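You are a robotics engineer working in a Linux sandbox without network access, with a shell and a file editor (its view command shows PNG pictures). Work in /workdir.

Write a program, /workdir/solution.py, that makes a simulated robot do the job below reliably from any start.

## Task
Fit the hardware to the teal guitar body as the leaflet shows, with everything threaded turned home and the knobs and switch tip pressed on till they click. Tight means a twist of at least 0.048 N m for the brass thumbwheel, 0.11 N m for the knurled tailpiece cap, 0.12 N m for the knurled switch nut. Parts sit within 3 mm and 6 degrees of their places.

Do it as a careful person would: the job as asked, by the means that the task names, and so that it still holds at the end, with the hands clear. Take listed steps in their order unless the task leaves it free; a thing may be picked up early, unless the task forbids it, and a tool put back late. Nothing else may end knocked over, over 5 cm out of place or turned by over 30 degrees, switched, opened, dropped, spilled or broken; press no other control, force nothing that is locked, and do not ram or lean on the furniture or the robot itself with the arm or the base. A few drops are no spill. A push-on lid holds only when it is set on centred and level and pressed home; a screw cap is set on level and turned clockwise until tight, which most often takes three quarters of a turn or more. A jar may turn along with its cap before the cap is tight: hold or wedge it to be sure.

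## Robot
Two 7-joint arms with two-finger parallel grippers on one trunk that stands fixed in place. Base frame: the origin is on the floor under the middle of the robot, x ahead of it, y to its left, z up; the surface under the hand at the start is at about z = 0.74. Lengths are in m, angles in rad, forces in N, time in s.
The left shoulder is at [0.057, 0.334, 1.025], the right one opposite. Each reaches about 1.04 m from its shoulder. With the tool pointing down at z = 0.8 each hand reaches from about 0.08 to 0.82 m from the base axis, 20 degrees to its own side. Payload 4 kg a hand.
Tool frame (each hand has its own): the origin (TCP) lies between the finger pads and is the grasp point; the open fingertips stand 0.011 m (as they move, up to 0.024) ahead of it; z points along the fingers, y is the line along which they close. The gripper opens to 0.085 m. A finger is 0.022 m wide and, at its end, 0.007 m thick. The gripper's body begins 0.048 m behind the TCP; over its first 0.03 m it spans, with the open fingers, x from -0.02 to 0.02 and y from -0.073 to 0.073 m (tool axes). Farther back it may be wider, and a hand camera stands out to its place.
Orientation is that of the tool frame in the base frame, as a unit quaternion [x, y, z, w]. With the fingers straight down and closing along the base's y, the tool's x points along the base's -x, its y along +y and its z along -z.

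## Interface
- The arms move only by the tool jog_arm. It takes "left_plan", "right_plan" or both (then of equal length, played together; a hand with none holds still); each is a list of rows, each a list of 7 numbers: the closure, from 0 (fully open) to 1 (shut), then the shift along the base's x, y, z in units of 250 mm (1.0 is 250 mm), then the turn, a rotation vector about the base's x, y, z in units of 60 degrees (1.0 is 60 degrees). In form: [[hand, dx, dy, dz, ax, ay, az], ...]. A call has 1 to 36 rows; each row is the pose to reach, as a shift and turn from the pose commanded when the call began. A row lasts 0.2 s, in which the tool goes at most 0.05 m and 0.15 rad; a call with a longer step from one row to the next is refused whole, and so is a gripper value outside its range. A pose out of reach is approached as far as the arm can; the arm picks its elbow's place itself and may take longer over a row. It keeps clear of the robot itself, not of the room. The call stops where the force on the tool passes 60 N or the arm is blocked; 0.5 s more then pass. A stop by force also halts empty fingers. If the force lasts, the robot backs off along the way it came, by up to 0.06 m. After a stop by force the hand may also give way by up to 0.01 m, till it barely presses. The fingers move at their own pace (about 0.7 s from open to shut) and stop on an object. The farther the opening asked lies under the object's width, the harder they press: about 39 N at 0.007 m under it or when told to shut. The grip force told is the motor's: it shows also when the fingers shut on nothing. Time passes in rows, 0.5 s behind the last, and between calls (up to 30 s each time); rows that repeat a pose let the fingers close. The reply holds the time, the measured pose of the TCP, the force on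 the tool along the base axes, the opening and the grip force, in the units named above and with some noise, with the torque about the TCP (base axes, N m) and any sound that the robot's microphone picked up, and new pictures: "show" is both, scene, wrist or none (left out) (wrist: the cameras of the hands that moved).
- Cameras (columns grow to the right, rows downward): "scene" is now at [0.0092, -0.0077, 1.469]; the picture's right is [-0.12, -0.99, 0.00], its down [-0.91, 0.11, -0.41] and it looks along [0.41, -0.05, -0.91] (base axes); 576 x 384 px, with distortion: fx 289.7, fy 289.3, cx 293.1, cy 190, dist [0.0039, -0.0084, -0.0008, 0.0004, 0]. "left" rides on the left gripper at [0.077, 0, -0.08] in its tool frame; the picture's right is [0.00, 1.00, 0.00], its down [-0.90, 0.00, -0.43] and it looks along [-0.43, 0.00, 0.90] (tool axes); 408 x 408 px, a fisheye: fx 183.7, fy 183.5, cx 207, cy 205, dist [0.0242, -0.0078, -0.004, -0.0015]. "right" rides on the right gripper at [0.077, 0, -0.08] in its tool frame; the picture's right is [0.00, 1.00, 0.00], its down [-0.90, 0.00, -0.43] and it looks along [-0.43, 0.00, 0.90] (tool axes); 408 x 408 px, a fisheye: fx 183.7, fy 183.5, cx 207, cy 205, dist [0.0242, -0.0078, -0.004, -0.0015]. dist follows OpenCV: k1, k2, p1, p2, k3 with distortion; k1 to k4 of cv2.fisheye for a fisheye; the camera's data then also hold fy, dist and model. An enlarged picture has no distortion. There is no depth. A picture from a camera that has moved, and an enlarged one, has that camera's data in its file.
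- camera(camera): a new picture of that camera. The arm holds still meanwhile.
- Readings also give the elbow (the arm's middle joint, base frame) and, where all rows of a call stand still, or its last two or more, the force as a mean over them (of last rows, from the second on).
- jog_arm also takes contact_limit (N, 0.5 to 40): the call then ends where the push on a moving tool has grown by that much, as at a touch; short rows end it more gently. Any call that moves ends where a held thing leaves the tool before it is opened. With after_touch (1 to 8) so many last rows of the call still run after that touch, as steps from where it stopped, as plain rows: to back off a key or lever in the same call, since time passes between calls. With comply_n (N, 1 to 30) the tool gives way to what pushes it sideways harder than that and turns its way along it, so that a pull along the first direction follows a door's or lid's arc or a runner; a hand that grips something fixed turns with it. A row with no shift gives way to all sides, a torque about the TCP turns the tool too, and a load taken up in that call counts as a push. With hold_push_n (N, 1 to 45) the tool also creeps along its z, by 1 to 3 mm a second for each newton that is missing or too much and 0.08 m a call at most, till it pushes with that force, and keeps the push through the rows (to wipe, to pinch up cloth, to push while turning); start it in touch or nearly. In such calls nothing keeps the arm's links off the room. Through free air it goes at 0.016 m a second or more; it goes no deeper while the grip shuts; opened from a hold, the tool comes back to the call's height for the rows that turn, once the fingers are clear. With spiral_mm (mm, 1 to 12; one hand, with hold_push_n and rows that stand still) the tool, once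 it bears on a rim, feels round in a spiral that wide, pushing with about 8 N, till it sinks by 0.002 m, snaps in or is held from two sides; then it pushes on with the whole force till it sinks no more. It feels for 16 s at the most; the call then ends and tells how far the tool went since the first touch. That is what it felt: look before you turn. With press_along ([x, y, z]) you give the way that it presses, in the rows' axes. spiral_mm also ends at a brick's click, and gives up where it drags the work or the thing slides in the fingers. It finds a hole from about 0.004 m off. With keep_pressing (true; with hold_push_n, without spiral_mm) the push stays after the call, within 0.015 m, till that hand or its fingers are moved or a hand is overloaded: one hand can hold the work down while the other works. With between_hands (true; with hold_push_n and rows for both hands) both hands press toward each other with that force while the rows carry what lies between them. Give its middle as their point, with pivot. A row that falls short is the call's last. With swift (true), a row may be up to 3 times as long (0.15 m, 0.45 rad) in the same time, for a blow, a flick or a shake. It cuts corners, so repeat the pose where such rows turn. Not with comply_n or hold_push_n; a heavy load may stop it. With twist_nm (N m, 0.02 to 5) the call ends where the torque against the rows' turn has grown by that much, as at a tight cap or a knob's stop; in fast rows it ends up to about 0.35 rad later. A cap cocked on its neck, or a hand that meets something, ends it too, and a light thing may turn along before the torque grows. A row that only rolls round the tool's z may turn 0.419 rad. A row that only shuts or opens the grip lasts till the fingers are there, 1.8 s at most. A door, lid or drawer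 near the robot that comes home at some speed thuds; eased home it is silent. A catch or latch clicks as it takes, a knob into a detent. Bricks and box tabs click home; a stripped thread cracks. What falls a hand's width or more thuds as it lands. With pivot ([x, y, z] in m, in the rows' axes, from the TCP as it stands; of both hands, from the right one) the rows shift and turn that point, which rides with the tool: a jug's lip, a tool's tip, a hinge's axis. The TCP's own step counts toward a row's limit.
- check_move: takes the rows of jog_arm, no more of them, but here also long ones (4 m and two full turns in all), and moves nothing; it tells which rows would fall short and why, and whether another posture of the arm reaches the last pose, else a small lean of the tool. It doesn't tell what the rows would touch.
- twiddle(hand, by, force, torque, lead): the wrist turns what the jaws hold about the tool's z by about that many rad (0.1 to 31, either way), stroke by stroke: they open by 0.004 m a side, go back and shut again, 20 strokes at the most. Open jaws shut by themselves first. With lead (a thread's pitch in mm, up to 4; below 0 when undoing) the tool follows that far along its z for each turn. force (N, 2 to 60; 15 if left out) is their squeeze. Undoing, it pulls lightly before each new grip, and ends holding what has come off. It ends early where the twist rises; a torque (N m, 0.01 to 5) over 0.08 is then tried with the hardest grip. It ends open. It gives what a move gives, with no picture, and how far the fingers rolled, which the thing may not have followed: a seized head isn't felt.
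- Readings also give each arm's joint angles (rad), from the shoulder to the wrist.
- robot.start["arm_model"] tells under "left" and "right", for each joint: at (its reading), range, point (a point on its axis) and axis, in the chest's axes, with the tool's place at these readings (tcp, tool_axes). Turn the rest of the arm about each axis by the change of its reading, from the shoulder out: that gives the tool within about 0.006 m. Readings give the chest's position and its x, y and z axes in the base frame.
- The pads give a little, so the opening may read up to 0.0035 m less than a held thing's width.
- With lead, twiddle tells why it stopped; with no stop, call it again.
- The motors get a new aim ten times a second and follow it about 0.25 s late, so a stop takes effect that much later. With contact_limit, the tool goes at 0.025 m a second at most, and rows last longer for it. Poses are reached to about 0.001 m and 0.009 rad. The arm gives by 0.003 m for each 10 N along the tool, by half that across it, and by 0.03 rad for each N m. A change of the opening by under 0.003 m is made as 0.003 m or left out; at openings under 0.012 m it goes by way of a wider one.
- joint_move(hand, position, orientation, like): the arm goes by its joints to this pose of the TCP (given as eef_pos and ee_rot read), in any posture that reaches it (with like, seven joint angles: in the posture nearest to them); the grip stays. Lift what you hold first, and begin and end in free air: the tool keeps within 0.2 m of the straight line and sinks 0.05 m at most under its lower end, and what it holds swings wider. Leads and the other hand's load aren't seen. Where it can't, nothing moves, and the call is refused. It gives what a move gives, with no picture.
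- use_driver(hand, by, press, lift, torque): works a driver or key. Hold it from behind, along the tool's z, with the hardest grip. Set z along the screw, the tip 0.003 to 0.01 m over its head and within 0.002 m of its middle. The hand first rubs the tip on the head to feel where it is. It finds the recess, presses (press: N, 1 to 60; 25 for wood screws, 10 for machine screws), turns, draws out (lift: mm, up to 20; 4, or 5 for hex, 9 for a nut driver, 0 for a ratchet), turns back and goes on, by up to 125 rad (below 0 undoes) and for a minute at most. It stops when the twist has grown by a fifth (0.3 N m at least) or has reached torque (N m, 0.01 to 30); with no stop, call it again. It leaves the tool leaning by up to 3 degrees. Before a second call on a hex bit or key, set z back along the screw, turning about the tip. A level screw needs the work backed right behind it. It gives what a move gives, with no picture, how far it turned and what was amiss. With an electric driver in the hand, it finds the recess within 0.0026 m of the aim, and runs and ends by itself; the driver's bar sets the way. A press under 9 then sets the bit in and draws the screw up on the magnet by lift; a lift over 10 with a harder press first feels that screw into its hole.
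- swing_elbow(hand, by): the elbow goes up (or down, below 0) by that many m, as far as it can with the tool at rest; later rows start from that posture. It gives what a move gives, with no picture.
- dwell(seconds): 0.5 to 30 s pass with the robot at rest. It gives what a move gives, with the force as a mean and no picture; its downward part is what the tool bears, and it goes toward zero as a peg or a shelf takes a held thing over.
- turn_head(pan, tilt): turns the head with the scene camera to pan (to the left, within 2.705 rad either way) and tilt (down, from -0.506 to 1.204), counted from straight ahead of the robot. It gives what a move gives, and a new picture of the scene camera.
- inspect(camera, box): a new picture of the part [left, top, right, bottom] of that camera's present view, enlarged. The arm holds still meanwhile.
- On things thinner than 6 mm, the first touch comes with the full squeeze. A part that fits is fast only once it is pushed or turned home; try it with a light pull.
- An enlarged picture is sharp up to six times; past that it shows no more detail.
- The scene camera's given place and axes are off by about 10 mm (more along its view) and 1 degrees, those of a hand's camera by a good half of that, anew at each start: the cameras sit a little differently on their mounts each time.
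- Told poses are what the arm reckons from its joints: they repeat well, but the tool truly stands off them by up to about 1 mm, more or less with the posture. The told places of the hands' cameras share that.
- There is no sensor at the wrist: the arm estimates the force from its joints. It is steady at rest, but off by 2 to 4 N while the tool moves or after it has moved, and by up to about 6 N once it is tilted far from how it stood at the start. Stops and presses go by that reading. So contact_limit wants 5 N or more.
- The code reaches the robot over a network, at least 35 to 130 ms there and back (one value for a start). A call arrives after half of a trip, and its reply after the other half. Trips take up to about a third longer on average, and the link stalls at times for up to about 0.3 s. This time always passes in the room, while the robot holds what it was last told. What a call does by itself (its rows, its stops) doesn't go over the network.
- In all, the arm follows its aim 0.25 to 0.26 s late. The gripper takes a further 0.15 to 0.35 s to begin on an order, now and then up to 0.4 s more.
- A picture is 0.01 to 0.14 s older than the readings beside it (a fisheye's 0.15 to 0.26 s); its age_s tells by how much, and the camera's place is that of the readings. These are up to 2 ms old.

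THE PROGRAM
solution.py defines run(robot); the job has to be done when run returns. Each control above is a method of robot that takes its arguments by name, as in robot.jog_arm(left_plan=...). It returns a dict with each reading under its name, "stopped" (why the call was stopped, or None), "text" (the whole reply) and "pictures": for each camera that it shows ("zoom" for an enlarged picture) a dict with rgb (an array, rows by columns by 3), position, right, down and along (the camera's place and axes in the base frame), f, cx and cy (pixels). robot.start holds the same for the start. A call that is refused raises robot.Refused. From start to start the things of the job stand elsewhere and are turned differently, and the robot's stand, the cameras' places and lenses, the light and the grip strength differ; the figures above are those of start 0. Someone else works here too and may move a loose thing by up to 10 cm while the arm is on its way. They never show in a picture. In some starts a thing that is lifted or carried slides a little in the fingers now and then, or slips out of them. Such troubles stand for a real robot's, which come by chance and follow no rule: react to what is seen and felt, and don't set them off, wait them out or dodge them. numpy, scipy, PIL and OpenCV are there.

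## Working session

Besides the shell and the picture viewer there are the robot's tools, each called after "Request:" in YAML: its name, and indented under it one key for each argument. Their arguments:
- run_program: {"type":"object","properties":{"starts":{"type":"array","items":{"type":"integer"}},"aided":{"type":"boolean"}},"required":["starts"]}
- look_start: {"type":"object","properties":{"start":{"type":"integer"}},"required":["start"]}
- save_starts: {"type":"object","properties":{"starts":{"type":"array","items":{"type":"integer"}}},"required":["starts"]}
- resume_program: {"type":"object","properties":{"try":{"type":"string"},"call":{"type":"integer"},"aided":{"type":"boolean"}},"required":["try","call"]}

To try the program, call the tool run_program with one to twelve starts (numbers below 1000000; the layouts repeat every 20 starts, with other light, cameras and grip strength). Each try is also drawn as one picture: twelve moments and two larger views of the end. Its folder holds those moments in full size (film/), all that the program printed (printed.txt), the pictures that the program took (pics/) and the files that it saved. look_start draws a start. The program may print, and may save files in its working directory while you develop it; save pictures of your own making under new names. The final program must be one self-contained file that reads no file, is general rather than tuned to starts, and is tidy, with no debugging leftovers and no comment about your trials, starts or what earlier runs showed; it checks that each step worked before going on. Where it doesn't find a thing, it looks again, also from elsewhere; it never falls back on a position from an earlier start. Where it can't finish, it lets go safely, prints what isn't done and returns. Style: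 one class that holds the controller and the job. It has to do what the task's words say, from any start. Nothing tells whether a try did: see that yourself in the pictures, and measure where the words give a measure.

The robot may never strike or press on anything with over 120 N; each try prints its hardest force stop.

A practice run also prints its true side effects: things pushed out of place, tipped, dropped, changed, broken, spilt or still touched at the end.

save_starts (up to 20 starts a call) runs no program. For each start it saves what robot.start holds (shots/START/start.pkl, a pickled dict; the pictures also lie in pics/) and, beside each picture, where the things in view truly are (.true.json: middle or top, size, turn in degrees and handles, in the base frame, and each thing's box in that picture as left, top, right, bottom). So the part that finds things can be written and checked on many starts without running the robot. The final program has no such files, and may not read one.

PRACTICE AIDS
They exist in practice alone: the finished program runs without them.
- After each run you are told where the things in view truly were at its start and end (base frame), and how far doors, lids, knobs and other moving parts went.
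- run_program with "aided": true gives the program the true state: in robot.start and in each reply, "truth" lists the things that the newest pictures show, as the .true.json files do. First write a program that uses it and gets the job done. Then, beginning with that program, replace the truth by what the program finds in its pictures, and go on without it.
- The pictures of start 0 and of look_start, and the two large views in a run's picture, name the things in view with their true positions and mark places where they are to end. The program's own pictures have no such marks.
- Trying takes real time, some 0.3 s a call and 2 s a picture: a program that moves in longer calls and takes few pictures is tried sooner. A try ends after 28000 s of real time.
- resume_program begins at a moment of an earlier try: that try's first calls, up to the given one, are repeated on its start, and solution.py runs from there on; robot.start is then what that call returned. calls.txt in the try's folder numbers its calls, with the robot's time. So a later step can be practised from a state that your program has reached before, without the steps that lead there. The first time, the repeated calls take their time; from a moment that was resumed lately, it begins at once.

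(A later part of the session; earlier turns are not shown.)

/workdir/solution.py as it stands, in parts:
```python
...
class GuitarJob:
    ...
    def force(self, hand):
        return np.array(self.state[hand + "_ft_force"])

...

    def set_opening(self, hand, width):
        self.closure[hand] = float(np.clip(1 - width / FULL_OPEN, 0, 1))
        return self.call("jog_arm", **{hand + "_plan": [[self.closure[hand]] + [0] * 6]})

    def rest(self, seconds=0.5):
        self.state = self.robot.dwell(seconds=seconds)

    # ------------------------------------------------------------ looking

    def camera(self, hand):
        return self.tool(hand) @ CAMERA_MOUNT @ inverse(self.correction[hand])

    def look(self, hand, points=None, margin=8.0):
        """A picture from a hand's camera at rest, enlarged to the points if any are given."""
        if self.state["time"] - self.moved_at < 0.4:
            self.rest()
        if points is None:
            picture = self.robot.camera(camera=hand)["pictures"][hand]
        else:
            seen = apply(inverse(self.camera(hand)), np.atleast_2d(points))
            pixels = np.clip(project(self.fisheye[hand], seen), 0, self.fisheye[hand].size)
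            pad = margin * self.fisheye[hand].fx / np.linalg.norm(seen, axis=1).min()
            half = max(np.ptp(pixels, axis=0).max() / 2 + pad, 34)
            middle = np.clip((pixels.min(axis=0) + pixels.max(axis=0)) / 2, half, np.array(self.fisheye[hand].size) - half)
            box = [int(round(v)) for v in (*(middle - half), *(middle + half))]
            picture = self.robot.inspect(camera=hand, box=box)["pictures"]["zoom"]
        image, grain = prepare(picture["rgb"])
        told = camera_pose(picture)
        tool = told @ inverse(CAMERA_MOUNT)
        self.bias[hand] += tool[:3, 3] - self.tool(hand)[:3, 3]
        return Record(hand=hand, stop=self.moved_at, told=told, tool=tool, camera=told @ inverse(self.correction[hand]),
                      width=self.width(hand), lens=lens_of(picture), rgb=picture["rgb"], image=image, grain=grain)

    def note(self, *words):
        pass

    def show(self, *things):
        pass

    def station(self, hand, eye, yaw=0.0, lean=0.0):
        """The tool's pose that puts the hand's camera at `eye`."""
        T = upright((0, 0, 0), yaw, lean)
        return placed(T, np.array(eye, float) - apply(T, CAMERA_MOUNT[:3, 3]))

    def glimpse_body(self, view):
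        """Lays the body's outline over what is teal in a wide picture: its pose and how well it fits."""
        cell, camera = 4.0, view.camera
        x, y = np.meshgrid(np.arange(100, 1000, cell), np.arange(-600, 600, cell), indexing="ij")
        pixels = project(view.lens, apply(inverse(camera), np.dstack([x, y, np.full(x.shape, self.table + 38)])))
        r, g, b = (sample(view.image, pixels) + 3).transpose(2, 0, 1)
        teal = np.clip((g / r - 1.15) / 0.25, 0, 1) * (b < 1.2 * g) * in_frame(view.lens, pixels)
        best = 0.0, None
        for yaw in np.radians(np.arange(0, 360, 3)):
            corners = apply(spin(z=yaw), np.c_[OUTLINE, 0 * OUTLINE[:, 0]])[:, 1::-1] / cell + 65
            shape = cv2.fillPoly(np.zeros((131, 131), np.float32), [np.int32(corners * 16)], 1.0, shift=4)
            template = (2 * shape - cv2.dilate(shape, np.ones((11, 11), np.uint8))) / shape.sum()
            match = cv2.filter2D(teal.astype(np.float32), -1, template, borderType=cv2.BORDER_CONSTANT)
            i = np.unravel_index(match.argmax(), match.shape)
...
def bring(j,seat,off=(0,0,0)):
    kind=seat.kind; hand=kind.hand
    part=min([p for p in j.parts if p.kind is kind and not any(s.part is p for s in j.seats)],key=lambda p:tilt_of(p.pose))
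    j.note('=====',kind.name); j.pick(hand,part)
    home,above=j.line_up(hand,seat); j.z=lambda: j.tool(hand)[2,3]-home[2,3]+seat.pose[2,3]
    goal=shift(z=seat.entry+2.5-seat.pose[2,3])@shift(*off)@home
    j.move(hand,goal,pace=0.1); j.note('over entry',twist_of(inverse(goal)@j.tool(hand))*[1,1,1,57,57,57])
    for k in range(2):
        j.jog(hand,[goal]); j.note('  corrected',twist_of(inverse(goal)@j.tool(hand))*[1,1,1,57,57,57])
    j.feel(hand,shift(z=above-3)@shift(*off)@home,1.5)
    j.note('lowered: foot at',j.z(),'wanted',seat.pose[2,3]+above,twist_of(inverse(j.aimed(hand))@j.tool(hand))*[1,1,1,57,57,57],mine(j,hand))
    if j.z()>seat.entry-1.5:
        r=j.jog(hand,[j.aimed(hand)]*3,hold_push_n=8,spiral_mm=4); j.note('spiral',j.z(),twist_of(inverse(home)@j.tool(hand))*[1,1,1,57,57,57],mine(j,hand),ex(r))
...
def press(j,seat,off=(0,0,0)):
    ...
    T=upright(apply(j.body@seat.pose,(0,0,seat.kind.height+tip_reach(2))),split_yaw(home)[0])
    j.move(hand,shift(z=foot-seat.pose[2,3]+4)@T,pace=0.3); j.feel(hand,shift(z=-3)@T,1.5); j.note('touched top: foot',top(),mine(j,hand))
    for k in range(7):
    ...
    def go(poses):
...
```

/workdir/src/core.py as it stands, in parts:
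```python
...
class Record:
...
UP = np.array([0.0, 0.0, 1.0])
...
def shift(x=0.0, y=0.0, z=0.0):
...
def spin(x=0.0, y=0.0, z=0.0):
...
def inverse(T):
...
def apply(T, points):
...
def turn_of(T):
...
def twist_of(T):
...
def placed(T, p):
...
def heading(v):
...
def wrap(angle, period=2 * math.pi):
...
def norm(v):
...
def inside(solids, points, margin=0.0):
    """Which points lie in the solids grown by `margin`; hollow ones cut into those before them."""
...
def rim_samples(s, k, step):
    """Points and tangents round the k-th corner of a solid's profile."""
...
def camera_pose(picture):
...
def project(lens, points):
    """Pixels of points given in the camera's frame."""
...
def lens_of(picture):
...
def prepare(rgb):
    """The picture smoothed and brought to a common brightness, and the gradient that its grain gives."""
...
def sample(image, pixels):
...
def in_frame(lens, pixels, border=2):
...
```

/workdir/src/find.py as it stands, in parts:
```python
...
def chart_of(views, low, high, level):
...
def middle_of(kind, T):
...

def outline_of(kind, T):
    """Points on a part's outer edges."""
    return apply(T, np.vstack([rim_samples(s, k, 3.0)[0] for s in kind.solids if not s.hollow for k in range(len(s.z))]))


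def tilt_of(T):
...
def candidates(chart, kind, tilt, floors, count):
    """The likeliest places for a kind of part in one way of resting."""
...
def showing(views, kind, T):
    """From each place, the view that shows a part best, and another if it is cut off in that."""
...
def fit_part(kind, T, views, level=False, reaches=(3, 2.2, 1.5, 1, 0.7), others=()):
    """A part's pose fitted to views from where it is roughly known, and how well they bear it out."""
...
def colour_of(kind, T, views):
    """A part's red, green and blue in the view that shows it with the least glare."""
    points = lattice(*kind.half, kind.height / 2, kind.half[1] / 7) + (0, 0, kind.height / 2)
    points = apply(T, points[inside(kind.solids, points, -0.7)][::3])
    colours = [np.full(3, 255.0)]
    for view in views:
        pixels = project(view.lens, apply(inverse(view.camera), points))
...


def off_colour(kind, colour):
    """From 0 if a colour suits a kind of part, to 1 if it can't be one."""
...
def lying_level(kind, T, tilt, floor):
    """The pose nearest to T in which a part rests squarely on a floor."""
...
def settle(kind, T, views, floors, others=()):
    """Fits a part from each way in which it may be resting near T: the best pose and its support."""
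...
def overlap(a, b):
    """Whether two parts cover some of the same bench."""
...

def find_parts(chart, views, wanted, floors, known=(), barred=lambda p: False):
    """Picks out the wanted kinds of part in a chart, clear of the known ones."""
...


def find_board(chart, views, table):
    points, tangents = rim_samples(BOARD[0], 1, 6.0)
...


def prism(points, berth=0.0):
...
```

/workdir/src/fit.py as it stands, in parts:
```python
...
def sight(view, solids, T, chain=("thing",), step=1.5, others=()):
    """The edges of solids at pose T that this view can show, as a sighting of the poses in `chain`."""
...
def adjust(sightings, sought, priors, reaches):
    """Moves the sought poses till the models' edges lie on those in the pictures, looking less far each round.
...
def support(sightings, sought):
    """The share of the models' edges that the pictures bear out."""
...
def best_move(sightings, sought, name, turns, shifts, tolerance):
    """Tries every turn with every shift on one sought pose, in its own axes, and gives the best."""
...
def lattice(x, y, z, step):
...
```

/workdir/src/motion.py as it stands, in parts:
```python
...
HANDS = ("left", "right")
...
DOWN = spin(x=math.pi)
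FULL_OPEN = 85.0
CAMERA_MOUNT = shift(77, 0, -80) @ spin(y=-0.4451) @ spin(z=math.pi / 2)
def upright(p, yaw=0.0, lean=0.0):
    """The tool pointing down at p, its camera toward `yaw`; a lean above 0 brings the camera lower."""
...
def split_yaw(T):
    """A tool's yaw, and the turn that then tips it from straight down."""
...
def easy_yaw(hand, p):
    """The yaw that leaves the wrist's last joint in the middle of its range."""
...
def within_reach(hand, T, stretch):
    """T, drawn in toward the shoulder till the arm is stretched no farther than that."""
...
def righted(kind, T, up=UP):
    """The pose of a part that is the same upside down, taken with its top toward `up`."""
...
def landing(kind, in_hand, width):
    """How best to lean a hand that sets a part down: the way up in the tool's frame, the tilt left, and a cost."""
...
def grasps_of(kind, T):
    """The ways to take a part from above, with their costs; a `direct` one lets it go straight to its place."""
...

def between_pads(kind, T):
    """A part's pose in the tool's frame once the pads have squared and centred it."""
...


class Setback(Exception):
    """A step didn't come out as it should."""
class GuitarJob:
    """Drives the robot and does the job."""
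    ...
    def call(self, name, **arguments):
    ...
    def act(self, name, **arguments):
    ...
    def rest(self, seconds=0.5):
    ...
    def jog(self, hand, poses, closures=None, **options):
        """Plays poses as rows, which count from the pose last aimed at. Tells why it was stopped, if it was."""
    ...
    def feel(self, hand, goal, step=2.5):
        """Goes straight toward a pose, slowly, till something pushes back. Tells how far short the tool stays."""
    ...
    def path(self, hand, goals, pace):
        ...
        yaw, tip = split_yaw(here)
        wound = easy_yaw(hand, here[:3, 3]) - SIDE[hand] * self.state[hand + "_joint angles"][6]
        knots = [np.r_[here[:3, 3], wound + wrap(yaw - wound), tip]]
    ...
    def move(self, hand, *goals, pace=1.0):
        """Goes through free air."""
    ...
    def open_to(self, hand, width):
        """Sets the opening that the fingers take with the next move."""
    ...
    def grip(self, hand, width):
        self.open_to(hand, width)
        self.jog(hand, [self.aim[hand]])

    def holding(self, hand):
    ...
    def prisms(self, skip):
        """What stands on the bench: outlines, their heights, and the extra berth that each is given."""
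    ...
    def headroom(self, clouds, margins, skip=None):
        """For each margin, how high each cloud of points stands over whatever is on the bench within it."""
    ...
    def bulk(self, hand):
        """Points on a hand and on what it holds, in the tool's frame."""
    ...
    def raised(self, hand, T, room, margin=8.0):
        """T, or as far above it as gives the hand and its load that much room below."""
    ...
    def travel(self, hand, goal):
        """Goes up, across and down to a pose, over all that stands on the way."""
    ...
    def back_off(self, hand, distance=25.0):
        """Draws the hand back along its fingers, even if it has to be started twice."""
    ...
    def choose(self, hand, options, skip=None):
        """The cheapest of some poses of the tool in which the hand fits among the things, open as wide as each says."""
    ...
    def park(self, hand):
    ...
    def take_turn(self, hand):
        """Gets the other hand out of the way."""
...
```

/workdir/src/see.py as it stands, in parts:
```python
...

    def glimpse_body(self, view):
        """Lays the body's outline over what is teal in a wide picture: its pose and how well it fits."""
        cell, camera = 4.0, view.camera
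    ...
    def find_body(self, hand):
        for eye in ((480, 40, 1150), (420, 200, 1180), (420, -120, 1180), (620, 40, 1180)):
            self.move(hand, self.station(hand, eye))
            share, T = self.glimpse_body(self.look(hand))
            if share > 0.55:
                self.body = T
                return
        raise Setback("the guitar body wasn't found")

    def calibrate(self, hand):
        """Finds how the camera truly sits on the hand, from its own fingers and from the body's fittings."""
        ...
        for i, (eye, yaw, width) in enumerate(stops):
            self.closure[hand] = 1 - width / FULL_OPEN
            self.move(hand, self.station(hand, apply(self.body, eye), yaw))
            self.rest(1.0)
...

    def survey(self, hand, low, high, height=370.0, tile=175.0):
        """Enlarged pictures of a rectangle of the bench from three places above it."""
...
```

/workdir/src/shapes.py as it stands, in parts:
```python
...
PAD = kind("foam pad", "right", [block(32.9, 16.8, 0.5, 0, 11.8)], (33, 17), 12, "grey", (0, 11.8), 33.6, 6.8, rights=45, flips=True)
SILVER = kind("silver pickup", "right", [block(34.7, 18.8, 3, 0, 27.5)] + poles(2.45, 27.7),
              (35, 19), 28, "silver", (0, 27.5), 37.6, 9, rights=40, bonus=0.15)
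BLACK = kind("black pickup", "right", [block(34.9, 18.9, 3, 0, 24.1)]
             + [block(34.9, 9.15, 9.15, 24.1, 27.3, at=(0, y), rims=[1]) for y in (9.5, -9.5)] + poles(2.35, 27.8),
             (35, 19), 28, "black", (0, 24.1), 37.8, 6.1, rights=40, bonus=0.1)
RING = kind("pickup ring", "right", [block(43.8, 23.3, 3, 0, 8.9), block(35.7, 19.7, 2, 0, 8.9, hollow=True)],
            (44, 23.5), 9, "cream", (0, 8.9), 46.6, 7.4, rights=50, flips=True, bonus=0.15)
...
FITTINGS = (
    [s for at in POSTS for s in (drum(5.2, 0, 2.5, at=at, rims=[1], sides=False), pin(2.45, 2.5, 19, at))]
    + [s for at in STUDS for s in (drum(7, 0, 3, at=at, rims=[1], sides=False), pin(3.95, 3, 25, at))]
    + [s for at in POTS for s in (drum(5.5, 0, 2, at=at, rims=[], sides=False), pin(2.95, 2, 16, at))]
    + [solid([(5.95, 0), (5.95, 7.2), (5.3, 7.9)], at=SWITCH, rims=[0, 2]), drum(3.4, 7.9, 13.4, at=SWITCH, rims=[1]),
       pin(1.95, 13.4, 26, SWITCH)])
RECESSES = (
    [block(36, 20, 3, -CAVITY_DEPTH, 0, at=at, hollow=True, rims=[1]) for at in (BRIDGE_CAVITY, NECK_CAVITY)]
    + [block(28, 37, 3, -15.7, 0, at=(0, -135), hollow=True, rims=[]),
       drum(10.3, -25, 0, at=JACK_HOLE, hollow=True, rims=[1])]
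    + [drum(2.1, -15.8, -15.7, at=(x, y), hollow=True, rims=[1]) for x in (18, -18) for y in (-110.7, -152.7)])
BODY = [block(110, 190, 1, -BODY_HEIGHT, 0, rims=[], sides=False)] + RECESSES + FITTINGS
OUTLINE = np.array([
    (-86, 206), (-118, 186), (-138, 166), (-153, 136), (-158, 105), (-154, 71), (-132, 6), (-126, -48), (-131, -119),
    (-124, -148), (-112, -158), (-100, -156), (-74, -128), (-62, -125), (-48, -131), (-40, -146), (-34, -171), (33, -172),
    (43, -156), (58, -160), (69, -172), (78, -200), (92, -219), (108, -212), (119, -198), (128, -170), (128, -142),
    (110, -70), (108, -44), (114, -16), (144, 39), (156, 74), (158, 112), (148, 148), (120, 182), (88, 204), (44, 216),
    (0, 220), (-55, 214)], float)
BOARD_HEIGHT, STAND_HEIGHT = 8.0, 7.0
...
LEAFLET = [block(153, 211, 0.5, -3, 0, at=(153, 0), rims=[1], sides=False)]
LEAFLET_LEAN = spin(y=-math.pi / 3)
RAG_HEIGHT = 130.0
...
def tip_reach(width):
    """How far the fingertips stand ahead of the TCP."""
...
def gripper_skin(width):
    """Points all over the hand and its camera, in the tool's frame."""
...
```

```bash
cd /workdir && python3 - <<'E'
s=open('src/find.py').read()
s=s.replace('''def outline_of(kind, T):
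    """Points on a part's outer edges."""
    return apply(T, np.vstack([rim_samples(s, k, 3.0)[0] for s in kind.solids if not s.hollow for k in range(len(s.z))]))
''','''def outline_of_solids(solids, T):
    return apply(T, np.vstack([rim_samples(s, k, 3.0)[0] for s in solids if not s.hollow for k in range(len(s.z))]))


def outline_of(kind, T):
    """Points on a part's outer edges."""
    if not hasattr(kind, "outline"):
        kind.outline = outline_of_solids(kind.solids, np.eye(4))
    return apply(T, kind.outline)


def filling_of(kind, T):
    """Points all through a part."""
    points = lattice(*kind.half, kind.height / 2, min(kind.half[1] / 7, kind.height / 4)) + (0, 0, kind.height / 2)
    return apply(T, points[inside(kind.solids, points, -0.7)][::3])
''')
s=s.replace('''    points = lattice(*kind.half, kind.height / 2, kind.half[1] / 7) + (0, 0, kind.height / 2)
    points = apply(T, points[inside(kind.solids, points, -0.7)][::3])
    colours = [np.full(3, 255.0)]
''','''    points, colours = filling_of(kind, T), [np.full(3, 255.0)]
''')
a=s.index('def find_parts('); b=s.index('def find_board(')
s=s[:a]+'''def floors_for(kind, floors):
    """The heights at which a kind of part may rest: the flat ones come on little stands."""
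    return floors + [floors[0] + BOARD_HEIGHT + STAND_HEIGHT] * (kind.height < 7)


def find_parts(chart, views, wanted, floors, possible):
    """Picks out the wanted kinds of part in a chart, where it is `possible` for them to be."""
    pool = []
    for kind in {kind.name: kind for kind in wanted}.values():
        levels = floors_for(kind, floors) + [floors[0] + 4] * (not kind.round)
        for tilt in kind.rests:
            for T in candidates(chart, kind, tilt, levels, 10 if kind.round else 5):
                part, near = Record(kind=kind, pose=T, levels=levels, settled=False), showing(views, kind, T)
                if near and off_colour(kind, colour_of(kind, T, near)) < 1:
                    part.pose, part.support = fit_part(kind, T, near)
                    part.doubt = (0.4 * off_colour(kind, colour_of(kind, part.pose, near))
                                  + 0.04 * (tilt > 0) + 0.12 * (tilt == 180) - kind.bonus)
                    pool.append(part)
    found, wanted = [], [kind.name for kind in wanted]
    while pool:
        part = max(pool, key=lambda p: p.support - p.doubt + 0.15 * (not p.settled))
        if not part.settled:
            part.pose, part.support = settle(part.kind, part.pose, showing(views, part.kind, part.pose), part.levels)
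            part.settled = True
            continue
        if part.support - part.doubt < 0.38:
            break
        pool = [p for p in pool if p is not part]
        if possible(part.kind, part.pose):
            found.append(part)
            wanted.remove(part.kind.name)
            pool = [p for p in pool if p.kind.name in wanted and not overlap(p, part)]
    return found


'''+s[b:]
a=s.index('def between_pads(')
s=s[:a]+'''def find_leaflet(view, body, table):
    """The wedge that the leaflet stands on, as a flight of prisms."""
    T = shift(body[0, 3] + 215, body[1, 3], table)
    seen = [sight(view, LEAFLET, T @ LEAFLET_LEAN, ("stand", LEAFLET_LEAN), 8.0)]
    turns = [spin(z=a) for a in np.radians(np.arange(-18, 18.1, 1))]
    T = best_move(seen, {"stand": T}, "stand", turns, lattice(80, 120, 0, 4.0), 3.0)
    T = adjust(seen, {"stand": T}, {"stand": (T, [5, 5, 2, 1e-4, 1e-4, 0.03])}, (6, 4, 3, 2))["stand"]
    return [prism(apply(T, [(x, y, z + 24) for x in (0.577 * z, 180) for y in (-211, 211)]), 5.0) for z in range(0, 265, 24)]


def find_rag(views, low, high, table):
    """The outline of the red rag, if the views show it within a rectangle."""
    x, y = np.meshgrid(np.arange(low[0], high[0], 4.0), np.arange(low[1], high[1], 4.0), indexing="ij")
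    ground, red = np.dstack([x, y, np.full(x.shape, table + 10)]), np.zeros(x.shape, bool)
    for view in views:
        pixels = project(view.lens, apply(inverse(view.camera), ground))
        r, g, b = (sample(view.image, pixels) + 3).transpose(2, 0, 1)
        red |= (r > 1.6 * g) & (g < 1.35 * b) & in_frame(view.lens, pixels)
    red = cv2.morphologyEx(np.uint8(red), cv2.MORPH_OPEN, np.ones((6, 6), np.uint8)) > 0
    return [prism(ground[red] + UP * RAG_HEIGHT)] if red.any() else []
'''
open('src/find.py','w').write(s)

s=open('src/see.py').read()
head='''
    # ------------------------------------------------------------ looking

    def camera(self, hand):
        return self.tool(hand) @ CAMERA_MOUNT @ inverse(self.correction[hand])

    def look(self, hand, points=None, margin=8.0):
        """A picture from a hand's camera at rest, enlarged to the points if any are given."""
        if self.state["time"] - self.moved_at < 0.4:
            self.rest()
        if points is None:
            picture = self.call("camera", camera=hand)["pictures"][hand]
        else:
            seen, size = apply(inverse(self.camera(hand)), np.atleast_2d(points)), np.array(self.fisheye[hand].size)
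            pixels = np.clip(project(self.fisheye[hand], seen), 0, size)
            pad = margin * self.fisheye[hand].fx / np.linalg.norm(seen, axis=1).min()
            half = np.clip(np.ptp(pixels, axis=0).max() / 2 + pad, 34, 140)
            middle = np.clip((pixels.min(axis=0) + pixels.max(axis=0)) / 2, half, size - half)
            box = [int(round(v)) for v in (*(middle - half), *(middle + half))]
            picture = self.call("inspect", camera=hand, box=box)["pictures"]["zoom"]
        image, grain = prepare(picture["rgb"])
        told = camera_pose(picture)
        tool = told @ inverse(CAMERA_MOUNT)
        change = tool[:3, 3] - self.tool(hand)[:3, 3]
        self.bias[hand] += change
        self.aim[hand] = shift(*change) @ self.aim[hand]
        return Record(stop=self.moved_at, told=told, tool=tool, camera=told @ inverse(self.correction[hand]),
                      width=self.width(hand), lens=lens_of(picture), rgb=picture["rgb"], image=image, grain=grain)

    def station(self, hand, eye, yaw=0.0, lean=0.0):
        """Takes a hand's camera to `eye`, or as near as there is reach and room."""
        T = upright((0, 0, 0), yaw, lean)
        T = within_reach(hand, placed(T, np.array(eye, float) - apply(T, CAMERA_MOUNT[:3, 3])), 700)
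        self.travel(hand, within_reach(hand, self.raised(hand, T, 15), 720))

    def views_round(self, hand, points, yaw, margin=8.0):
        """Enlarged views of some points from two places, the tool pointing down with that yaw."""
        middle, views = (points.min(axis=0) + points.max(axis=0)) / 2, []
        for offset in ((-28, 50, 190), (12, -50, 190)):
            self.station(hand, middle + apply(spin(z=yaw), offset), yaw)
            views.append(self.look(hand, points, margin))
        return views
'''
a=s.index('\n    def glimpse_body')
s=head+s[a:]
s=s.replace("self.move(hand, self.station(hand, eye))","self.station(hand, eye)")
s=s.replace('''                self.body = T
                return
''','''                return self.move_body(T)
''')
s=s.replace("self.closure[hand] = 1 - width / FULL_OPEN\n            self.move(hand, self.station(hand, apply(self.body, eye), yaw))","self.open_to(hand, width)\n            self.station(hand, apply(self.body, eye), yaw)")
a=s.index('    def survey(')
s=s[:a]+'''    def move_body(self, T):
        """Takes a new pose for the body, and for all that is fitted to it."""
        for seat in self.seats:
            if seat.part:
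                seat.part.pose = T @ inverse(self.body) @ seat.part.pose
        self.body = T

    def fitted(self, skip=None):
        return [(seat.kind.solids, seat.part.pose) for seat in self.seats if seat.part and seat is not skip]

    def fit_body(self, views, spot, radius, search, others=()):
        """The body's pose as the things round one spot on it give it, and how well the views bear it out."""
        centre = self.body @ shift(*spot[:2])
        things = [(BODY, self.body)] + (self.fitted() if radius > 100 else [])

        def sightings(at):
            moved = at @ inverse(centre)
            covers = [(solids, moved @ T) for solids, T in self.fitted()]
            seen = []
            for view, (solids, T) in itertools.product(views, things):
                s = sight(view, solids, moved @ T, ("body", inverse(centre) @ T), 1.0 + radius // 100,
                          [*others, *covers] if solids is BODY else [*others, (BODY, moved @ self.body)])
                near = np.linalg.norm(apply(inverse(centre) @ T, s.points)[:, :2], axis=1) < radius
                s.points, s.tangents = s.points[near], s.tangents[near]
                seen.append(s)
            return seen

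        seen, coarse = sightings(centre), search > 8
        turns = [spin(z=a) for a in np.radians(np.arange(-4.5, 4.6, 1.5) if coarse else [0])]
        start = best_move(seen, {"body": centre}, "body", turns, lattice(search, search, 0, 2 if coarse else 0.5), 1.5 if coarse else 0.3)
        priors = {"body": (start, [3, 3, 0.7, 1e-5, 1e-5, 0.03 if coarse else 0.003])}
        found = adjust(seen, {"body": start}, priors, (3, 2, 1.5) if coarse else (1.5, 1))
        seen = sightings(found["body"])
        found = adjust(seen, found, priors, (1, 0.7, 0.5))
        return found["body"] @ inverse(centre) @ self.body, support(seen, found)

    def refind_body(self, hand):
        self.find_body(hand)
        views = []
        for eye in ((55, -60, 290), (20, 90, 290)):
            self.station(hand, apply(self.body, eye))
            views += [self.look(hand, apply(self.body, (-30, y, 0)), 105) for y in (-70, 100)]
        body, fit = self.fit_body(views, np.zeros(2), 250, 16)
        self.note("body refound", twist_of(body), fit)
        self.show("body", views, [(BODY, body)])
        if fit < 0.3:
            raise Setback("the guitar body wasn't made out")
        self.move_body(body)

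    def survey(self, hand, low, high, height=370.0):
        """Enlarged pictures of a rectangle of the bench from three places above it."""
        counts = np.ceil((high - low) / 175 - 0.05).astype(int)
        size, views = (high - low) / counts, []
        for offset in ((0.055, -0.26), (0.055, 0.26), (-0.16, 0)):
            self.station(hand, (*((low + high) / 2 + height * np.array(offset)), self.table + height))
            for cell in np.ndindex(*counts):
                corners = [(*(low + size * np.add(cell, c)), self.table + 12) for c in np.ndindex(2, 2)]
                views.append(self.look(hand, corners, 3))
        return views

    def side_of(self, hand):
        """The stretch of bench beside the body that holds a hand's parts."""
        near, far = (200, 510) if hand == "left" else (-545, -215)
        return self.body[:2, 3] + (-200, near), self.body[:2, 3] + (315, far)

    def floors(self, spot=None):
        over_body = spot is not None and cv2.pointPolygonTest(
            np.float32(OUTLINE), tuple(apply(inverse(self.body), (*spot[:2], 0))[:2]), True) > -130
        return [self.table, self.table + BOARD_HEIGHT] + [self.body[2, 3]] * over_body

    def possible(self, kind, T):
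        """Whether a part could be there: borne by something, in nothing else, and not taken for one there before."""
        filling, middle = filling_of(kind, T), middle_of(kind, T)
        taken = inside(FITTINGS, apply(inverse(self.body), filling), 0.5) * 2.5
        for part in self.parts:
            if part.pose is not None:
                taken += inside(part.kind.solids, apply(inverse(part.pose), filling), 0.5)
        errors = sum(other is kind and norm(middle - spot) < 5 for other, spot in self.mirages)
        return taken.mean() < 0.25 and errors < 2 and self.headroom([outline_of(kind, T)], [3]).min() < 11

    def seek(self, views, low, high, parts, floors):
        """Gives those parts their poses that a survey shows."""
        chart = chart_of(views, low - 15, high + 15, self.table + 14)
        for found in find_parts(chart, views, [part.kind for part in parts], floors, self.possible):
            part = next(part for part in parts if part.kind is found.kind and part.pose is None)
            part.pose = found.pose
            self.note("found", part.kind.name, middle_of(part.kind, part.pose), "tilt", math.degrees(tilt_of(part.pose)), "fit", found.support)
        return chart

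    def take_stock(self, hand):
        """Finds the board, the parts and the rag on one side."""
        low, high = self.side_of(hand)
        self.open_to(hand, FULL_OPEN)
        views = self.survey(hand, low, high)
        board, fit = find_board(chart_of(views, low - 15, high + 15, self.table + 14), views, self.table)
        if fit < 0.3:
            raise Setback(f"the {hand} board wasn't found")
        self.boards[hand] = placed(board, (*board[:2, 3], self.table))
        self.fixtures += find_rag(views, low, high + (150, 0), self.table)
        self.seek(views, low, high, [part for part in self.parts if part.kind.hand == hand and part.pose is None], self.floors())
        self.show("stock", views, [(p.kind.solids, p.pose) for p in self.parts if p.pose is not None and p.kind.hand == hand])

    def search(self, hand, part):
        """Looks for a part round where it was last seen, then farther, then all over."""
        centre, height = self.body[:2, 3], 370 - 30 * (part.misses % 3)
        areas = [(*self.side_of(hand), height), (centre + (-200, -20), centre + (230, 230), height),
                 (centre + (-200, -230), centre + (230, 20), height)]
        if part.last_seen is not None:
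            areas = [(part.last_seen[:2] - r, part.last_seen[:2] + r, h) for r, h in ((80, 270), (170, 340))] + areas
        for low, high, height in areas:
            views = self.survey(hand, low, high, height)
            self.seek(views, low, high, [part], self.floors((low + high) / 2))
            self.show("search", views, [(part.kind.solids, part.pose)] * (part.pose is not None))
            if part.pose is not None:
                return
        part.misses += 1
        raise Setback(f"the {part.kind.name} wasn't found")
'''
open('src/see.py','w').write(s)
E
cat > src/grasp.py <<'E'

    # ------------------------------------------------------------ picking up and setting down

    def plan_grasp(self, hand, part):
        return self.choose(hand, grasps_of(part.kind, part.pose), part)

    def lose(self, part):
        if part.pose is not None:
            part.last_seen = middle_of(part.kind, part.pose)
        part.pose = None

    def locate(self, part, views, search):
        """Brings a loose part's pose up to date from close views, or gives it up as lost."""
        kind, floors = part.kind, floors_for(part.kind, self.floors(part.pose[:3, 3]))
        centre = shift(*middle_of(kind, part.pose))
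        link = inverse(centre) @ part.pose
        seen = [sight(view, kind.solids, part.pose, ("thing", link), 2.0) for view in views]
        turns = [spin(z=a) for a in np.radians(np.arange(-12, 13, 3) if tilt_of(link) > 0.3 or not kind.round else [0])]
        moved = best_move(seen, {"thing": centre}, "thing", turns, lattice(search, search, 2, 1.0), 0.8) @ link
        near = [z for z in floors if abs(z - outline_of(kind, part.pose)[:, 2].min()) < 12] or floors
        pose, fit = max((settle(kind, T, views, near) for T in (part.pose, moved)), key=lambda found: found[1])
        self.note("examined", kind.name, middle_of(kind, pose), middle_of(kind, pose) - centre[:3, 3], "tilt", math.degrees(tilt_of(pose)), "fit", fit, "colour", off_colour(kind, colour_of(kind, pose, views)))
        self.show("examine", views, [(kind.solids, pose)])
        if fit - 0.25 * off_colour(kind, colour_of(kind, pose, views)) < 0.5:
            self.mirages.append((kind, centre[:3, 3]))
            part.misses += 1
            self.lose(part)
            raise Setback(f"the {kind.name} isn't where it was expected")
        part.pose = self.as_it_fell(kind, pose)

    def as_it_fell(self, kind, T):
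        """The pose of a part that is the same upside down: top up, or away from the board that it has tipped off."""
        away = T[:3, 3] - self.boards[kind.hand][:3, 3]
        return righted(kind, T, UP + 0.3 * away / norm(away))

    def pick(self, hand, part):
        """Takes up a loose part. Tells whether it is held so that it can go straight to its place."""
        kind = part.kind
        grasp = self.plan_grasp(hand, part)
        yaw = split_yaw(grasp.tool)[0] if grasp and part.misses % 2 == 0 else easy_yaw(hand, part.pose[:3, 3]) + 0.8 * math.sin(2 * part.misses)
        self.open_to(hand, grasp.widths[0] if grasp else FULL_OPEN)
        views = self.views_round(hand, outline_of(kind, part.pose), yaw, 12)
        self.locate(part, views, 9)
        grasp = self.plan_grasp(hand, part)
        if grasp is None:
            part.misses += 1
            raise Setback(f"there is no room for the fingers at the {kind.name}")
        self.open_to(hand, grasp.widths[0])
        depth = tip_reach(grasp.widths[1]) - outline_of(kind, inverse(grasp.tool) @ part.pose)[:, 2].min()
        self.travel(hand, self.raised(hand, grasp.tool @ shift(z=-depth - 7), 3, 2))
        views.append(self.look(hand, outline_of(kind, part.pose), 10))
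        pose, fit = fit_part(kind, part.pose, views, abs(math.sin(2 * tilt_of(part.pose))) < 0.02, (1.5, 1.2, 1, 0.7, 0.5))
        last = support([sight(views[-1], kind.solids, pose)], {"thing": pose})
        self.note("hover", middle_of(kind, pose) - middle_of(kind, part.pose), "fit", fit, last, "yaw, tip", split_yaw(grasp.tool), "cost", grasp.cost, grasp.widths, grasp.direct, "depth", depth)
        self.show("hover", views[-1:], [(kind.solids, pose)])
        if last < 0.35:
            part.misses += 1
            raise Setback(f"the {kind.name} has moved")
        goal, part.pose = pose @ inverse(part.pose) @ grasp.tool, pose
        short = self.feel(hand, goal, 4)
        if short > max(min(depth / 3, 3), 1.8):
            part.misses += 1
            raise Setback(f"the fingers met something above the {kind.name}")
        self.grip(hand, grasp.widths[1] - 6 if kind is PAD else 0)
        self.note("gripped", self.width(hand), self.state[hand + "_grasp_force"], "short", short, twist_of(inverse(goal) @ self.tool(hand)) * [1, 1, 1, 57, 57, 57])
        part.in_hand, part.span = between_pads(kind, inverse(self.tool(hand)) @ pose), grasp.widths[1]
        self.held[hand], part.pose, part.last_seen = part, None, middle_of(kind, pose)
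        if not self.holding(hand):
            part.misses += 1
            raise Setback(f"the fingers missed the {kind.name}")
        self.move(hand, shift(z=18) @ self.aim[hand], pace=0.3)
        if abs(pose[2, 3] - self.table - BOARD_HEIGHT - STAND_HEIGHT) < 2 and kind.height < 7:
            self.fixtures.append(prism(apply(pose, kind.outline * (0.8, 0.8, 0))))
        return grasp.direct

    def fit_held(self, hand, view):
        """Finds how a part truly sits in the fingers. Tells how far that is from what was thought."""
        part = self.held[hand]
        kind, centre = part.kind, shift(*middle_of(part.kind, part.in_hand))
        link = inverse(centre) @ part.in_hand

        def sighting(at):
            return [sight(view, kind.solids, view.tool @ at @ link, (view.tool, "held", link), 1.0)]

        def fitted(start, spread):
            found = {"held": start}
            for reaches in ((2, 1.5), (1, 0.7, 0.5)):
                seen = sighting(found["held"])
                found = adjust(seen, found, {"held": (start, np.array(spread))}, reaches)
            return found["held"] @ link, support(seen, found)

        yaw = 1e-4 if kind.round else 0.005
        in_hand, fit = fitted(centre, [1, 0.3, 0.3, 0.003, 0.02, yaw])
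        turns = [spin(y=a) for a in np.radians(np.arange(-40, 41, 5 if kind.round else 2.5))]
        slid = best_move(sighting(centre), {"held": centre}, "held", turns, lattice(14, 0, 10, 1.0), 0.6)
        slid, slid_fit = fitted(slid, [3, 0.5, 3, 0.01, 0.1, 2 * yaw])
        self.note("in hand", middle_of(kind, in_hand) - centre[:3, 3], np.degrees(turn_of(in_hand @ inverse(part.in_hand))), fit, "| slid", middle_of(kind, slid) - centre[:3, 3], np.degrees(turn_of(slid @ inverse(part.in_hand))), slid_fit, "w", self.width(hand))
        if slid_fit > fit + 0.06:
            in_hand, fit = slid, slid_fit
        self.show("held", [view], [(kind.solids, view.tool @ in_hand)])
        if fit < 0.45:
            raise Setback(f"the {kind.name} wasn't made out in the fingers")
        change = np.linalg.norm(outline_of(kind, in_hand) - outline_of(kind, part.in_hand), axis=1).max()
        part.in_hand = in_hand
        return change

    def let_go(self, hand, gap=4.0):
        part = self.held[hand]
        part.pose = self.tool(hand) @ part.in_hand
        self.grip(hand, part.span + 2 * gap)
        self.held[hand] = None
        self.back_off(hand)

    def set_down(self, hand):
        """Puts the held part on a free spot of its board, as nearly upright as the hand can lean."""
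        part, board = self.held[hand], self.boards[hand]
        kind, floor = part.kind, board[2, 3] + BOARD_HEIGHT
        plan = landing(kind, part.in_hand, part.span)
        turn = np.cross(plan.up, -UP)
        level = DOWN @ pose(turn=turn * math.acos(-plan.up[2]) / max(norm(turn), 1e-9))
        lying = level @ part.in_hand
        level = shift(*-middle_of(kind, lying)[:2], plan.fall - outline_of(kind, lying)[:, 2].min()) @ level
        spots = apply(board, lattice(120, 60, 0, 20.0) + (0, 0, BOARD_HEIGHT + 1))
        free = (self.headroom(list(spots[:, None]), kind.half[0] + np.arange(5, 50, 10)) > 0).sum(axis=0)
        costs = 3.0 * (5 - free) + 30 * (free == 0) + np.linalg.norm(spots - board[:3, 3], axis=1) / 60
        options = []
        for i, yaw in itertools.product(costs.argsort()[:16], np.arange(24) * math.pi / 12):
            tool = shift(*spots[i, :2], floor) @ spin(z=yaw) @ level
            turned = abs(wrap(heading((tool @ part.in_hand)[:3, 2]) - easy_yaw(hand, spots[i])))
            options.append(Record(tool=tool, widths=(part.span + 3,), cost=costs[i] + 2 * turned * (plan.tilt > kind.rights)))
        spot = self.choose(hand, options)
        if spot is None:
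            raise Setback(f"there is no room to set the {kind.name} down")
        self.note("setting down", kind.name, "lean", math.degrees(math.acos(-plan.up[2])), "tilt", plan.tilt, "fall", plan.fall, "yaw, tip", split_yaw(spot.tool), spot.tool[:3, 3], "cost", spot.cost)
        self.travel(hand, self.raised(hand, shift(z=14) @ spot.tool, 10, 2))
        short = self.feel(hand, shift(z=-1.5) @ spot.tool, 2)
        self.note("touched down", short, self.state[hand + "_joint angles"], self.width(hand))
        self.let_go(hand, 1.6 if abs(plan.up[1]) > 0.3 else 4)
        tilt = 0 if plan.tilt <= kind.rights else min(kind.rests, key=lambda rest: abs(rest - plan.tilt))
        part.pose = lying_level(kind, part.pose, tilt, floor)
E
cat > src/job.py <<'E'

    # ------------------------------------------------------------ setting in place

    def place_of(self, seat):
        """A seat's pose on the bench. A ring goes round its pickup wherever in the cavity that sits."""
        place = self.body @ seat.pose
        if seat.kind is RING:
            for under in self.seats:
                if under.part and under.kind in (BLACK, SILVER) and (under.pose[:2, 3] == seat.pose[:2, 3]).all():
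                    turn = wrap(heading((inverse(place) @ under.part.pose)[:3, 0]), math.pi)
                    place = placed(place @ spin(z=turn), (*middle_of(under.kind, under.part.pose)[:2], place[2, 3]))
        return place

    def plan_entry(self, hand, seat, angles=None):
        """The tool's pose when it lets the held part go on its seat, turned to leave the hand most room."""
        part, options = self.held[hand], []
        skin, laid = gripper_skin(part.span), shift(z=seat.rest - seat.pose[2, 3]) @ self.place_of(seat)
        for angle in angles or np.arange(0, 2 * math.pi, math.pi / 12 if part.kind.round else math.pi):
            tool = laid @ spin(z=angle) @ inverse(part.in_hand)
            above = max(self.body[2, 3] + 0.5 - apply(tool, skin)[:, 2].min(), 0)
            if above < max(seat.entry - seat.rest - 2, 0.5) and tool[2, 2] < -0.85:
                options.append(Record(tool=shift(z=above) @ tool, widths=(part.span + 8, part.span), angle=angle,
                                      foot=seat.rest + above, cost=0))
        entry = self.choose(hand, options)
        if entry is None:
            raise Setback(f"the {part.kind.name} can't go on as it is held")
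        return entry

    def sight_seat(self, views, seat, search, carried=()):
        """Brings the body's pose, and that of a pickup in the seat, up to date. Tells whether the views bear it out."""
        spot = seat.pose[:3, 3]
        body, fit = self.fit_body(views, spot, 60, search, carried)
        self.note("target", apply(body, spot) - apply(self.body, spot), math.degrees(turn_of(body @ inverse(self.body))[2]), "fit", fit)
        self.show("target", views[-2:], [(BODY, body)])
        if fit < 0.4:
            return False
        self.move_body(body)
        for under in self.seats:
            if seat.kind is RING and under.part and under.kind in (BLACK, SILVER) and (under.pose[:2, 3] == spot[:2]).all():
                under.part.pose, fit = fit_part(under.kind, under.part.pose, views, True, others=[(BODY, body), *carried])
                self.note("pickup", twist_of(inverse(self.body @ under.pose) @ under.part.pose), fit)
        return True

    def line_up(self, hand, seat):
        """Brings the held part over its seat, with both in one picture. Gives the plan for lowering it."""
        kind, spot = seat.kind, seat.pose[:3, 3]
        corners = [(x * kind.half[0], y * kind.half[1], z) for x in (-1, 1) for y in (-1, 1) for z in (0, seat.entry)]
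        for attempt in range(2):
            if attempt:
                self.refind_body(hand)
            entry, region = self.plan_entry(hand, seat), apply(self.body @ shift(*spot[:2]), corners)
            views = self.views_round(hand, region, split_yaw(entry.tool)[0], 10)
            if self.sight_seat(views, seat, 5):
                break
        else:
            raise Setback(f"the place for the {kind.name} wasn't made out")
        top = max([seat.entry] + [s.z[-1] for s in FITTINGS if norm(s.at - spot[:2]) < 3])
        for attempt in range(4):
            entry = self.plan_entry(hand, seat, None if attempt else [entry.angle])
            self.travel(hand, shift(z=top + 9 - entry.foot) @ entry.tool)
            part = self.held[hand]
            view = self.look(hand, np.vstack([region, outline_of(kind, self.tool(hand) @ part.in_hand)]), 8)
            if self.fit_held(hand, view) < 2.5:
                if not self.sight_seat(views + [view], seat, 0, [(kind.solids, view.tool @ part.in_hand)]):
                    raise Setback("the body has moved")
                return self.plan_entry(hand, seat, [entry.angle])
        raise Setback(f"the {kind.name} keeps shifting in the fingers")

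    def circle(self, hand, radius):
        """Rubs the held part round on what it stands on, so that it can slip in."""
        centre = self.aim[hand]
        rows = [shift(radius * min(i / 3, 1) * math.cos(i * 0.7), radius * min(i / 3, 1) * math.sin(i * 0.7), -3) @ centre for i in range(12)]
        self.jog(hand, rows + [shift(z=-3) @ centre, shift(z=-1) @ centre])

    def insert(self, hand, seat, entry):
        """Lowers the held part onto its seat, feeling round for the way in where it catches, and lets it go."""
        self.move(hand, shift(z=seat.entry + 3 - entry.foot) @ entry.tool, pace=0.15)
        self.note("over entry", twist_of(inverse(entry.tool) @ self.tool(hand)) * [1, 1, 1, 57, 57, 57], "yaw", split_yaw(entry.tool)[0])
        shallow = seat.entry - entry.foot < 2
        for radius in (0, 1.2, 2.0, 2.8, 3.6):
            if radius:
                self.circle(hand, radius)
            self.feel(hand, placed(self.aim[hand], (*self.aim[hand][:2, 3], entry.tool[2, 3] - 2)), 1.8)
            foot = entry.foot + self.tool(hand)[2, 3] - entry.tool[2, 3]
            self.note("lowered", radius, "foot", foot, "wanted", entry.foot, self.tool(hand)[:2, 3] - entry.tool[:2, 3], self.state[hand + "_ft_force"], self.width(hand))
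            entered = foot < (entry.foot + 1.5 if shallow else seat.entry - 1.3)
            if entered and (radius or (foot < entry.foot + 1.8 and not shallow)):
                break
        if not entered or not self.holding(hand):
            raise Setback(f"the {seat.kind.name} didn't go on")
        part = self.held[hand]
        self.let_go(hand)
        if seat.rest > seat.pose[2, 3]:
            part.pose = placed(self.body, (*part.pose[:2, 3], self.body[2, 3] + seat.rest))
        else:
            part.pose = self.place_of(seat) @ spin(z=entry.angle)
        seat.part, seat.fast = part, seat.rest == seat.pose[2, 3]

    # ------------------------------------------------------------ making fast

    def screw(self, hand, seat):
        """Turns a threaded part down in long light strokes, then tightens it till the wrist feels the twist."""
        part, span = seat.part, seat.kind.span
        spot = (*part.pose[:2, 3], self.body[2, 3] + seat.tips + tip_reach(span))
        centre = upright(spot, easy_yaw(hand, spot))
        self.open_to(hand, span + 8)
        self.travel(hand, self.raised(hand, centre, 3, 2))
        if self.feel(hand, centre, 4) > 2:
            raise Setback(f"the fingers didn't get round the {seat.kind.name}")
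        loose, light = self.closure[hand], 1 - (span - 3.5) / FULL_OPEN
        rolls = [(a, 0, loose) for a in np.linspace(0.4, 2.4, 6)] + [(2.4, 0, light), (2.4, -1, light)]
        rolls += [(a, -1, light) for a in np.linspace(2.0, -2.4, 12)] + [(-2.4, -1, loose), (-2.4, 0, loose)]
        rolls += [(a, 0, loose) for a in np.linspace(-2.0, 0, 6)]
        for _ in range(5 if part.misses == 0 or part.pose[2, 3] > self.body[2, 3] + seat.rest - 1 else 0):
            start = self.aim[hand]
            stopped = self.jog(hand, [start @ shift(z=-down) @ spin(z=-a) for a, down, _ in rolls], [grip for *_, grip in rolls])
            self.note("strokes", stopped, self.tool(hand)[:3, 3] - centre[:3, 3], self.state[hand + "_joint angles"][6], self.state[hand + "_ft_force"])
            if stopped:
                raise Setback(f"turning the {seat.kind.name} was stopped: {stopped}")
        part.pose = placed(part.pose, (*part.pose[:2, 3], self.body[2, 3] + seat.pose[2, 3]))
        stops = 0
        for _ in range(6):
            stopped = self.act("twiddle", hand=hand, by=8.0, force=15, torque=seat.twist, lead=0.3) or ""
            self.aim[hand] = self.tool(hand)
            stops = stops + 1 if "twist" in stopped else 0
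            if stops == 2:
                break
        self.open_to(hand, span + 9)
        self.back_off(hand, 35)
        if stops < 2:
            raise Setback(f"the {seat.kind.name} didn't come tight")

    def press(self, hand, seat):
        """Pushes a knob or the tip on with the shut fingertips till it clicks."""
        part = seat.part
        spot = (*part.pose[:2, 3], self.body[2, 3] + seat.pose[2, 3] + seat.kind.height + tip_reach(0))
        home = upright(spot, split_yaw(self.aim[hand])[0])
        self.travel(hand, self.raised(hand, home, 6, 12))
        self.grip(hand, 0)
        clicks = self.clicks
        self.feel(hand, shift(z=-3) @ home, 2)
        self.note("touched top", self.tool(hand)[2, 3] - home[2, 3])
        for depth in (11, 4, 4, 4, 4, 4):
            stopped = self.jog(hand, [shift(z=-min(2.5 * i, depth)) @ self.aim[hand] for i in range(1, depth // 2 + 2)])
            self.note("pressed", self.tool(hand)[2, 3] - home[2, 3], self.state[hand + "_ft_force"], self.clicks - clicks, stopped)
            if stopped or self.clicks > clicks or self.state[hand + "_ft_force"][2] > 40:
                break
        sunk = self.tool(hand)[2, 3] < home[2, 3] - 0.3
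        self.back_off(hand, 55)
        self.open_to(hand, 40)
        if self.clicks == clicks and not sunk:
            raise Setback(f"the {seat.kind.name} didn't click")
        part.pose = placed(part.pose, (*part.pose[:2, 3], self.body[2, 3] + seat.pose[2, 3]))

    def misplacement(self, seat, T):
        """How far off its place a part is, as a share of what is allowed."""
        off = inverse(self.body @ seat.pose) @ righted(seat.kind, T)
        turned = 0 if seat.kind.round else wrap(heading(off[:3, 0]), math.pi)
        return max(norm(middle_of(seat.kind, off) - UP * seat.kind.height / 2) / 3, math.degrees(math.hypot(tilt_of(off), turned)) / 6)

    def check(self, hand, seat):
        """Looks whether a part sits in its place. One that doesn't counts as loose again."""
        part, kind = seat.part, seat.kind
        outline, yaw = outline_of(kind, part.pose), split_yaw(self.aim[hand])[0]
        self.open_to(hand, max(kind.span + 14, 40))
        self.station(hand, middle_of(kind, part.pose) + apply(spin(z=yaw), (45, 0, 160)), yaw)
        views = [self.look(hand, outline, 12)]
        others = [([BODY[0]] + RECESSES, self.body)] + self.fitted(seat)
        pose, fit = fit_part(kind, part.pose, views, True, others=others)
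        self.note("checked", twist_of(inverse(self.body @ seat.pose) @ pose)[:3], self.misplacement(seat, pose), "fit", fit, "colour", off_colour(kind, colour_of(kind, pose, views)))
        self.show("check", views, [(kind.solids, pose)])
        if fit < 0.65 or self.misplacement(seat, pose) > 0.6:
            views += self.views_round(hand, outline, yaw, 25)
            body, body_fit = self.fit_body(views, seat.pose[:3, 3], 80, 4)
            if body_fit > 0.5:
                self.move_body(body)
            pose, fit = settle(kind, part.pose, views, [self.body[2, 3] + seat.pose[2, 3]], others)
            self.note("checked again", twist_of(inverse(self.body @ seat.pose) @ pose) * [1, 1, 1, 57, 57, 57], self.misplacement(seat, pose), "fit", fit, body_fit)
            self.show("recheck", views, [(kind.solids, pose)])
        part.pose = pose
        if fit < 0.4 or self.misplacement(seat, pose) > 0.85:
            seat.part = None
            part.misses += 1
            raise Setback(f"the {kind.name} doesn't sit right")

    # ------------------------------------------------------------ the job

    def recover(self, hand):
        """Brings a hand out of a setback: clear of the work, with nothing between its fingers."""
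        self.rest(1.5)
        part = self.held[hand]
        if part and not self.holding(hand):
            part.last_seen, self.held[hand] = middle_of(part.kind, self.tool(hand) @ part.in_hand), None
        if self.held[hand] is None:
            self.grip(hand, max(self.width(hand) + 6, part.span + 4 if part else 0))
        if self.headroom([apply(self.tool(hand), self.bulk(hand))], [10]).min() < 12 or part:
            self.back_off(hand)
        if self.held[hand]:
            self.set_down(hand)

    def next_part(self, hand, kind):
        """A loose part of that kind: first one that has gone astray, else the easiest to take."""
        loose = [p for p in self.parts if p.kind is kind and not any(seat.part is p for seat in self.seats)]
        astray = [p for p in loose if p.last_seen is not None]
        known = [p for p in loose if p.pose is not None]
        part = min(astray or known or loose, key=lambda p: p.misses + (0 if p.pose is None else tilt_of(p.pose)))
        if part.pose is None:
            self.search(hand, part)
        return part

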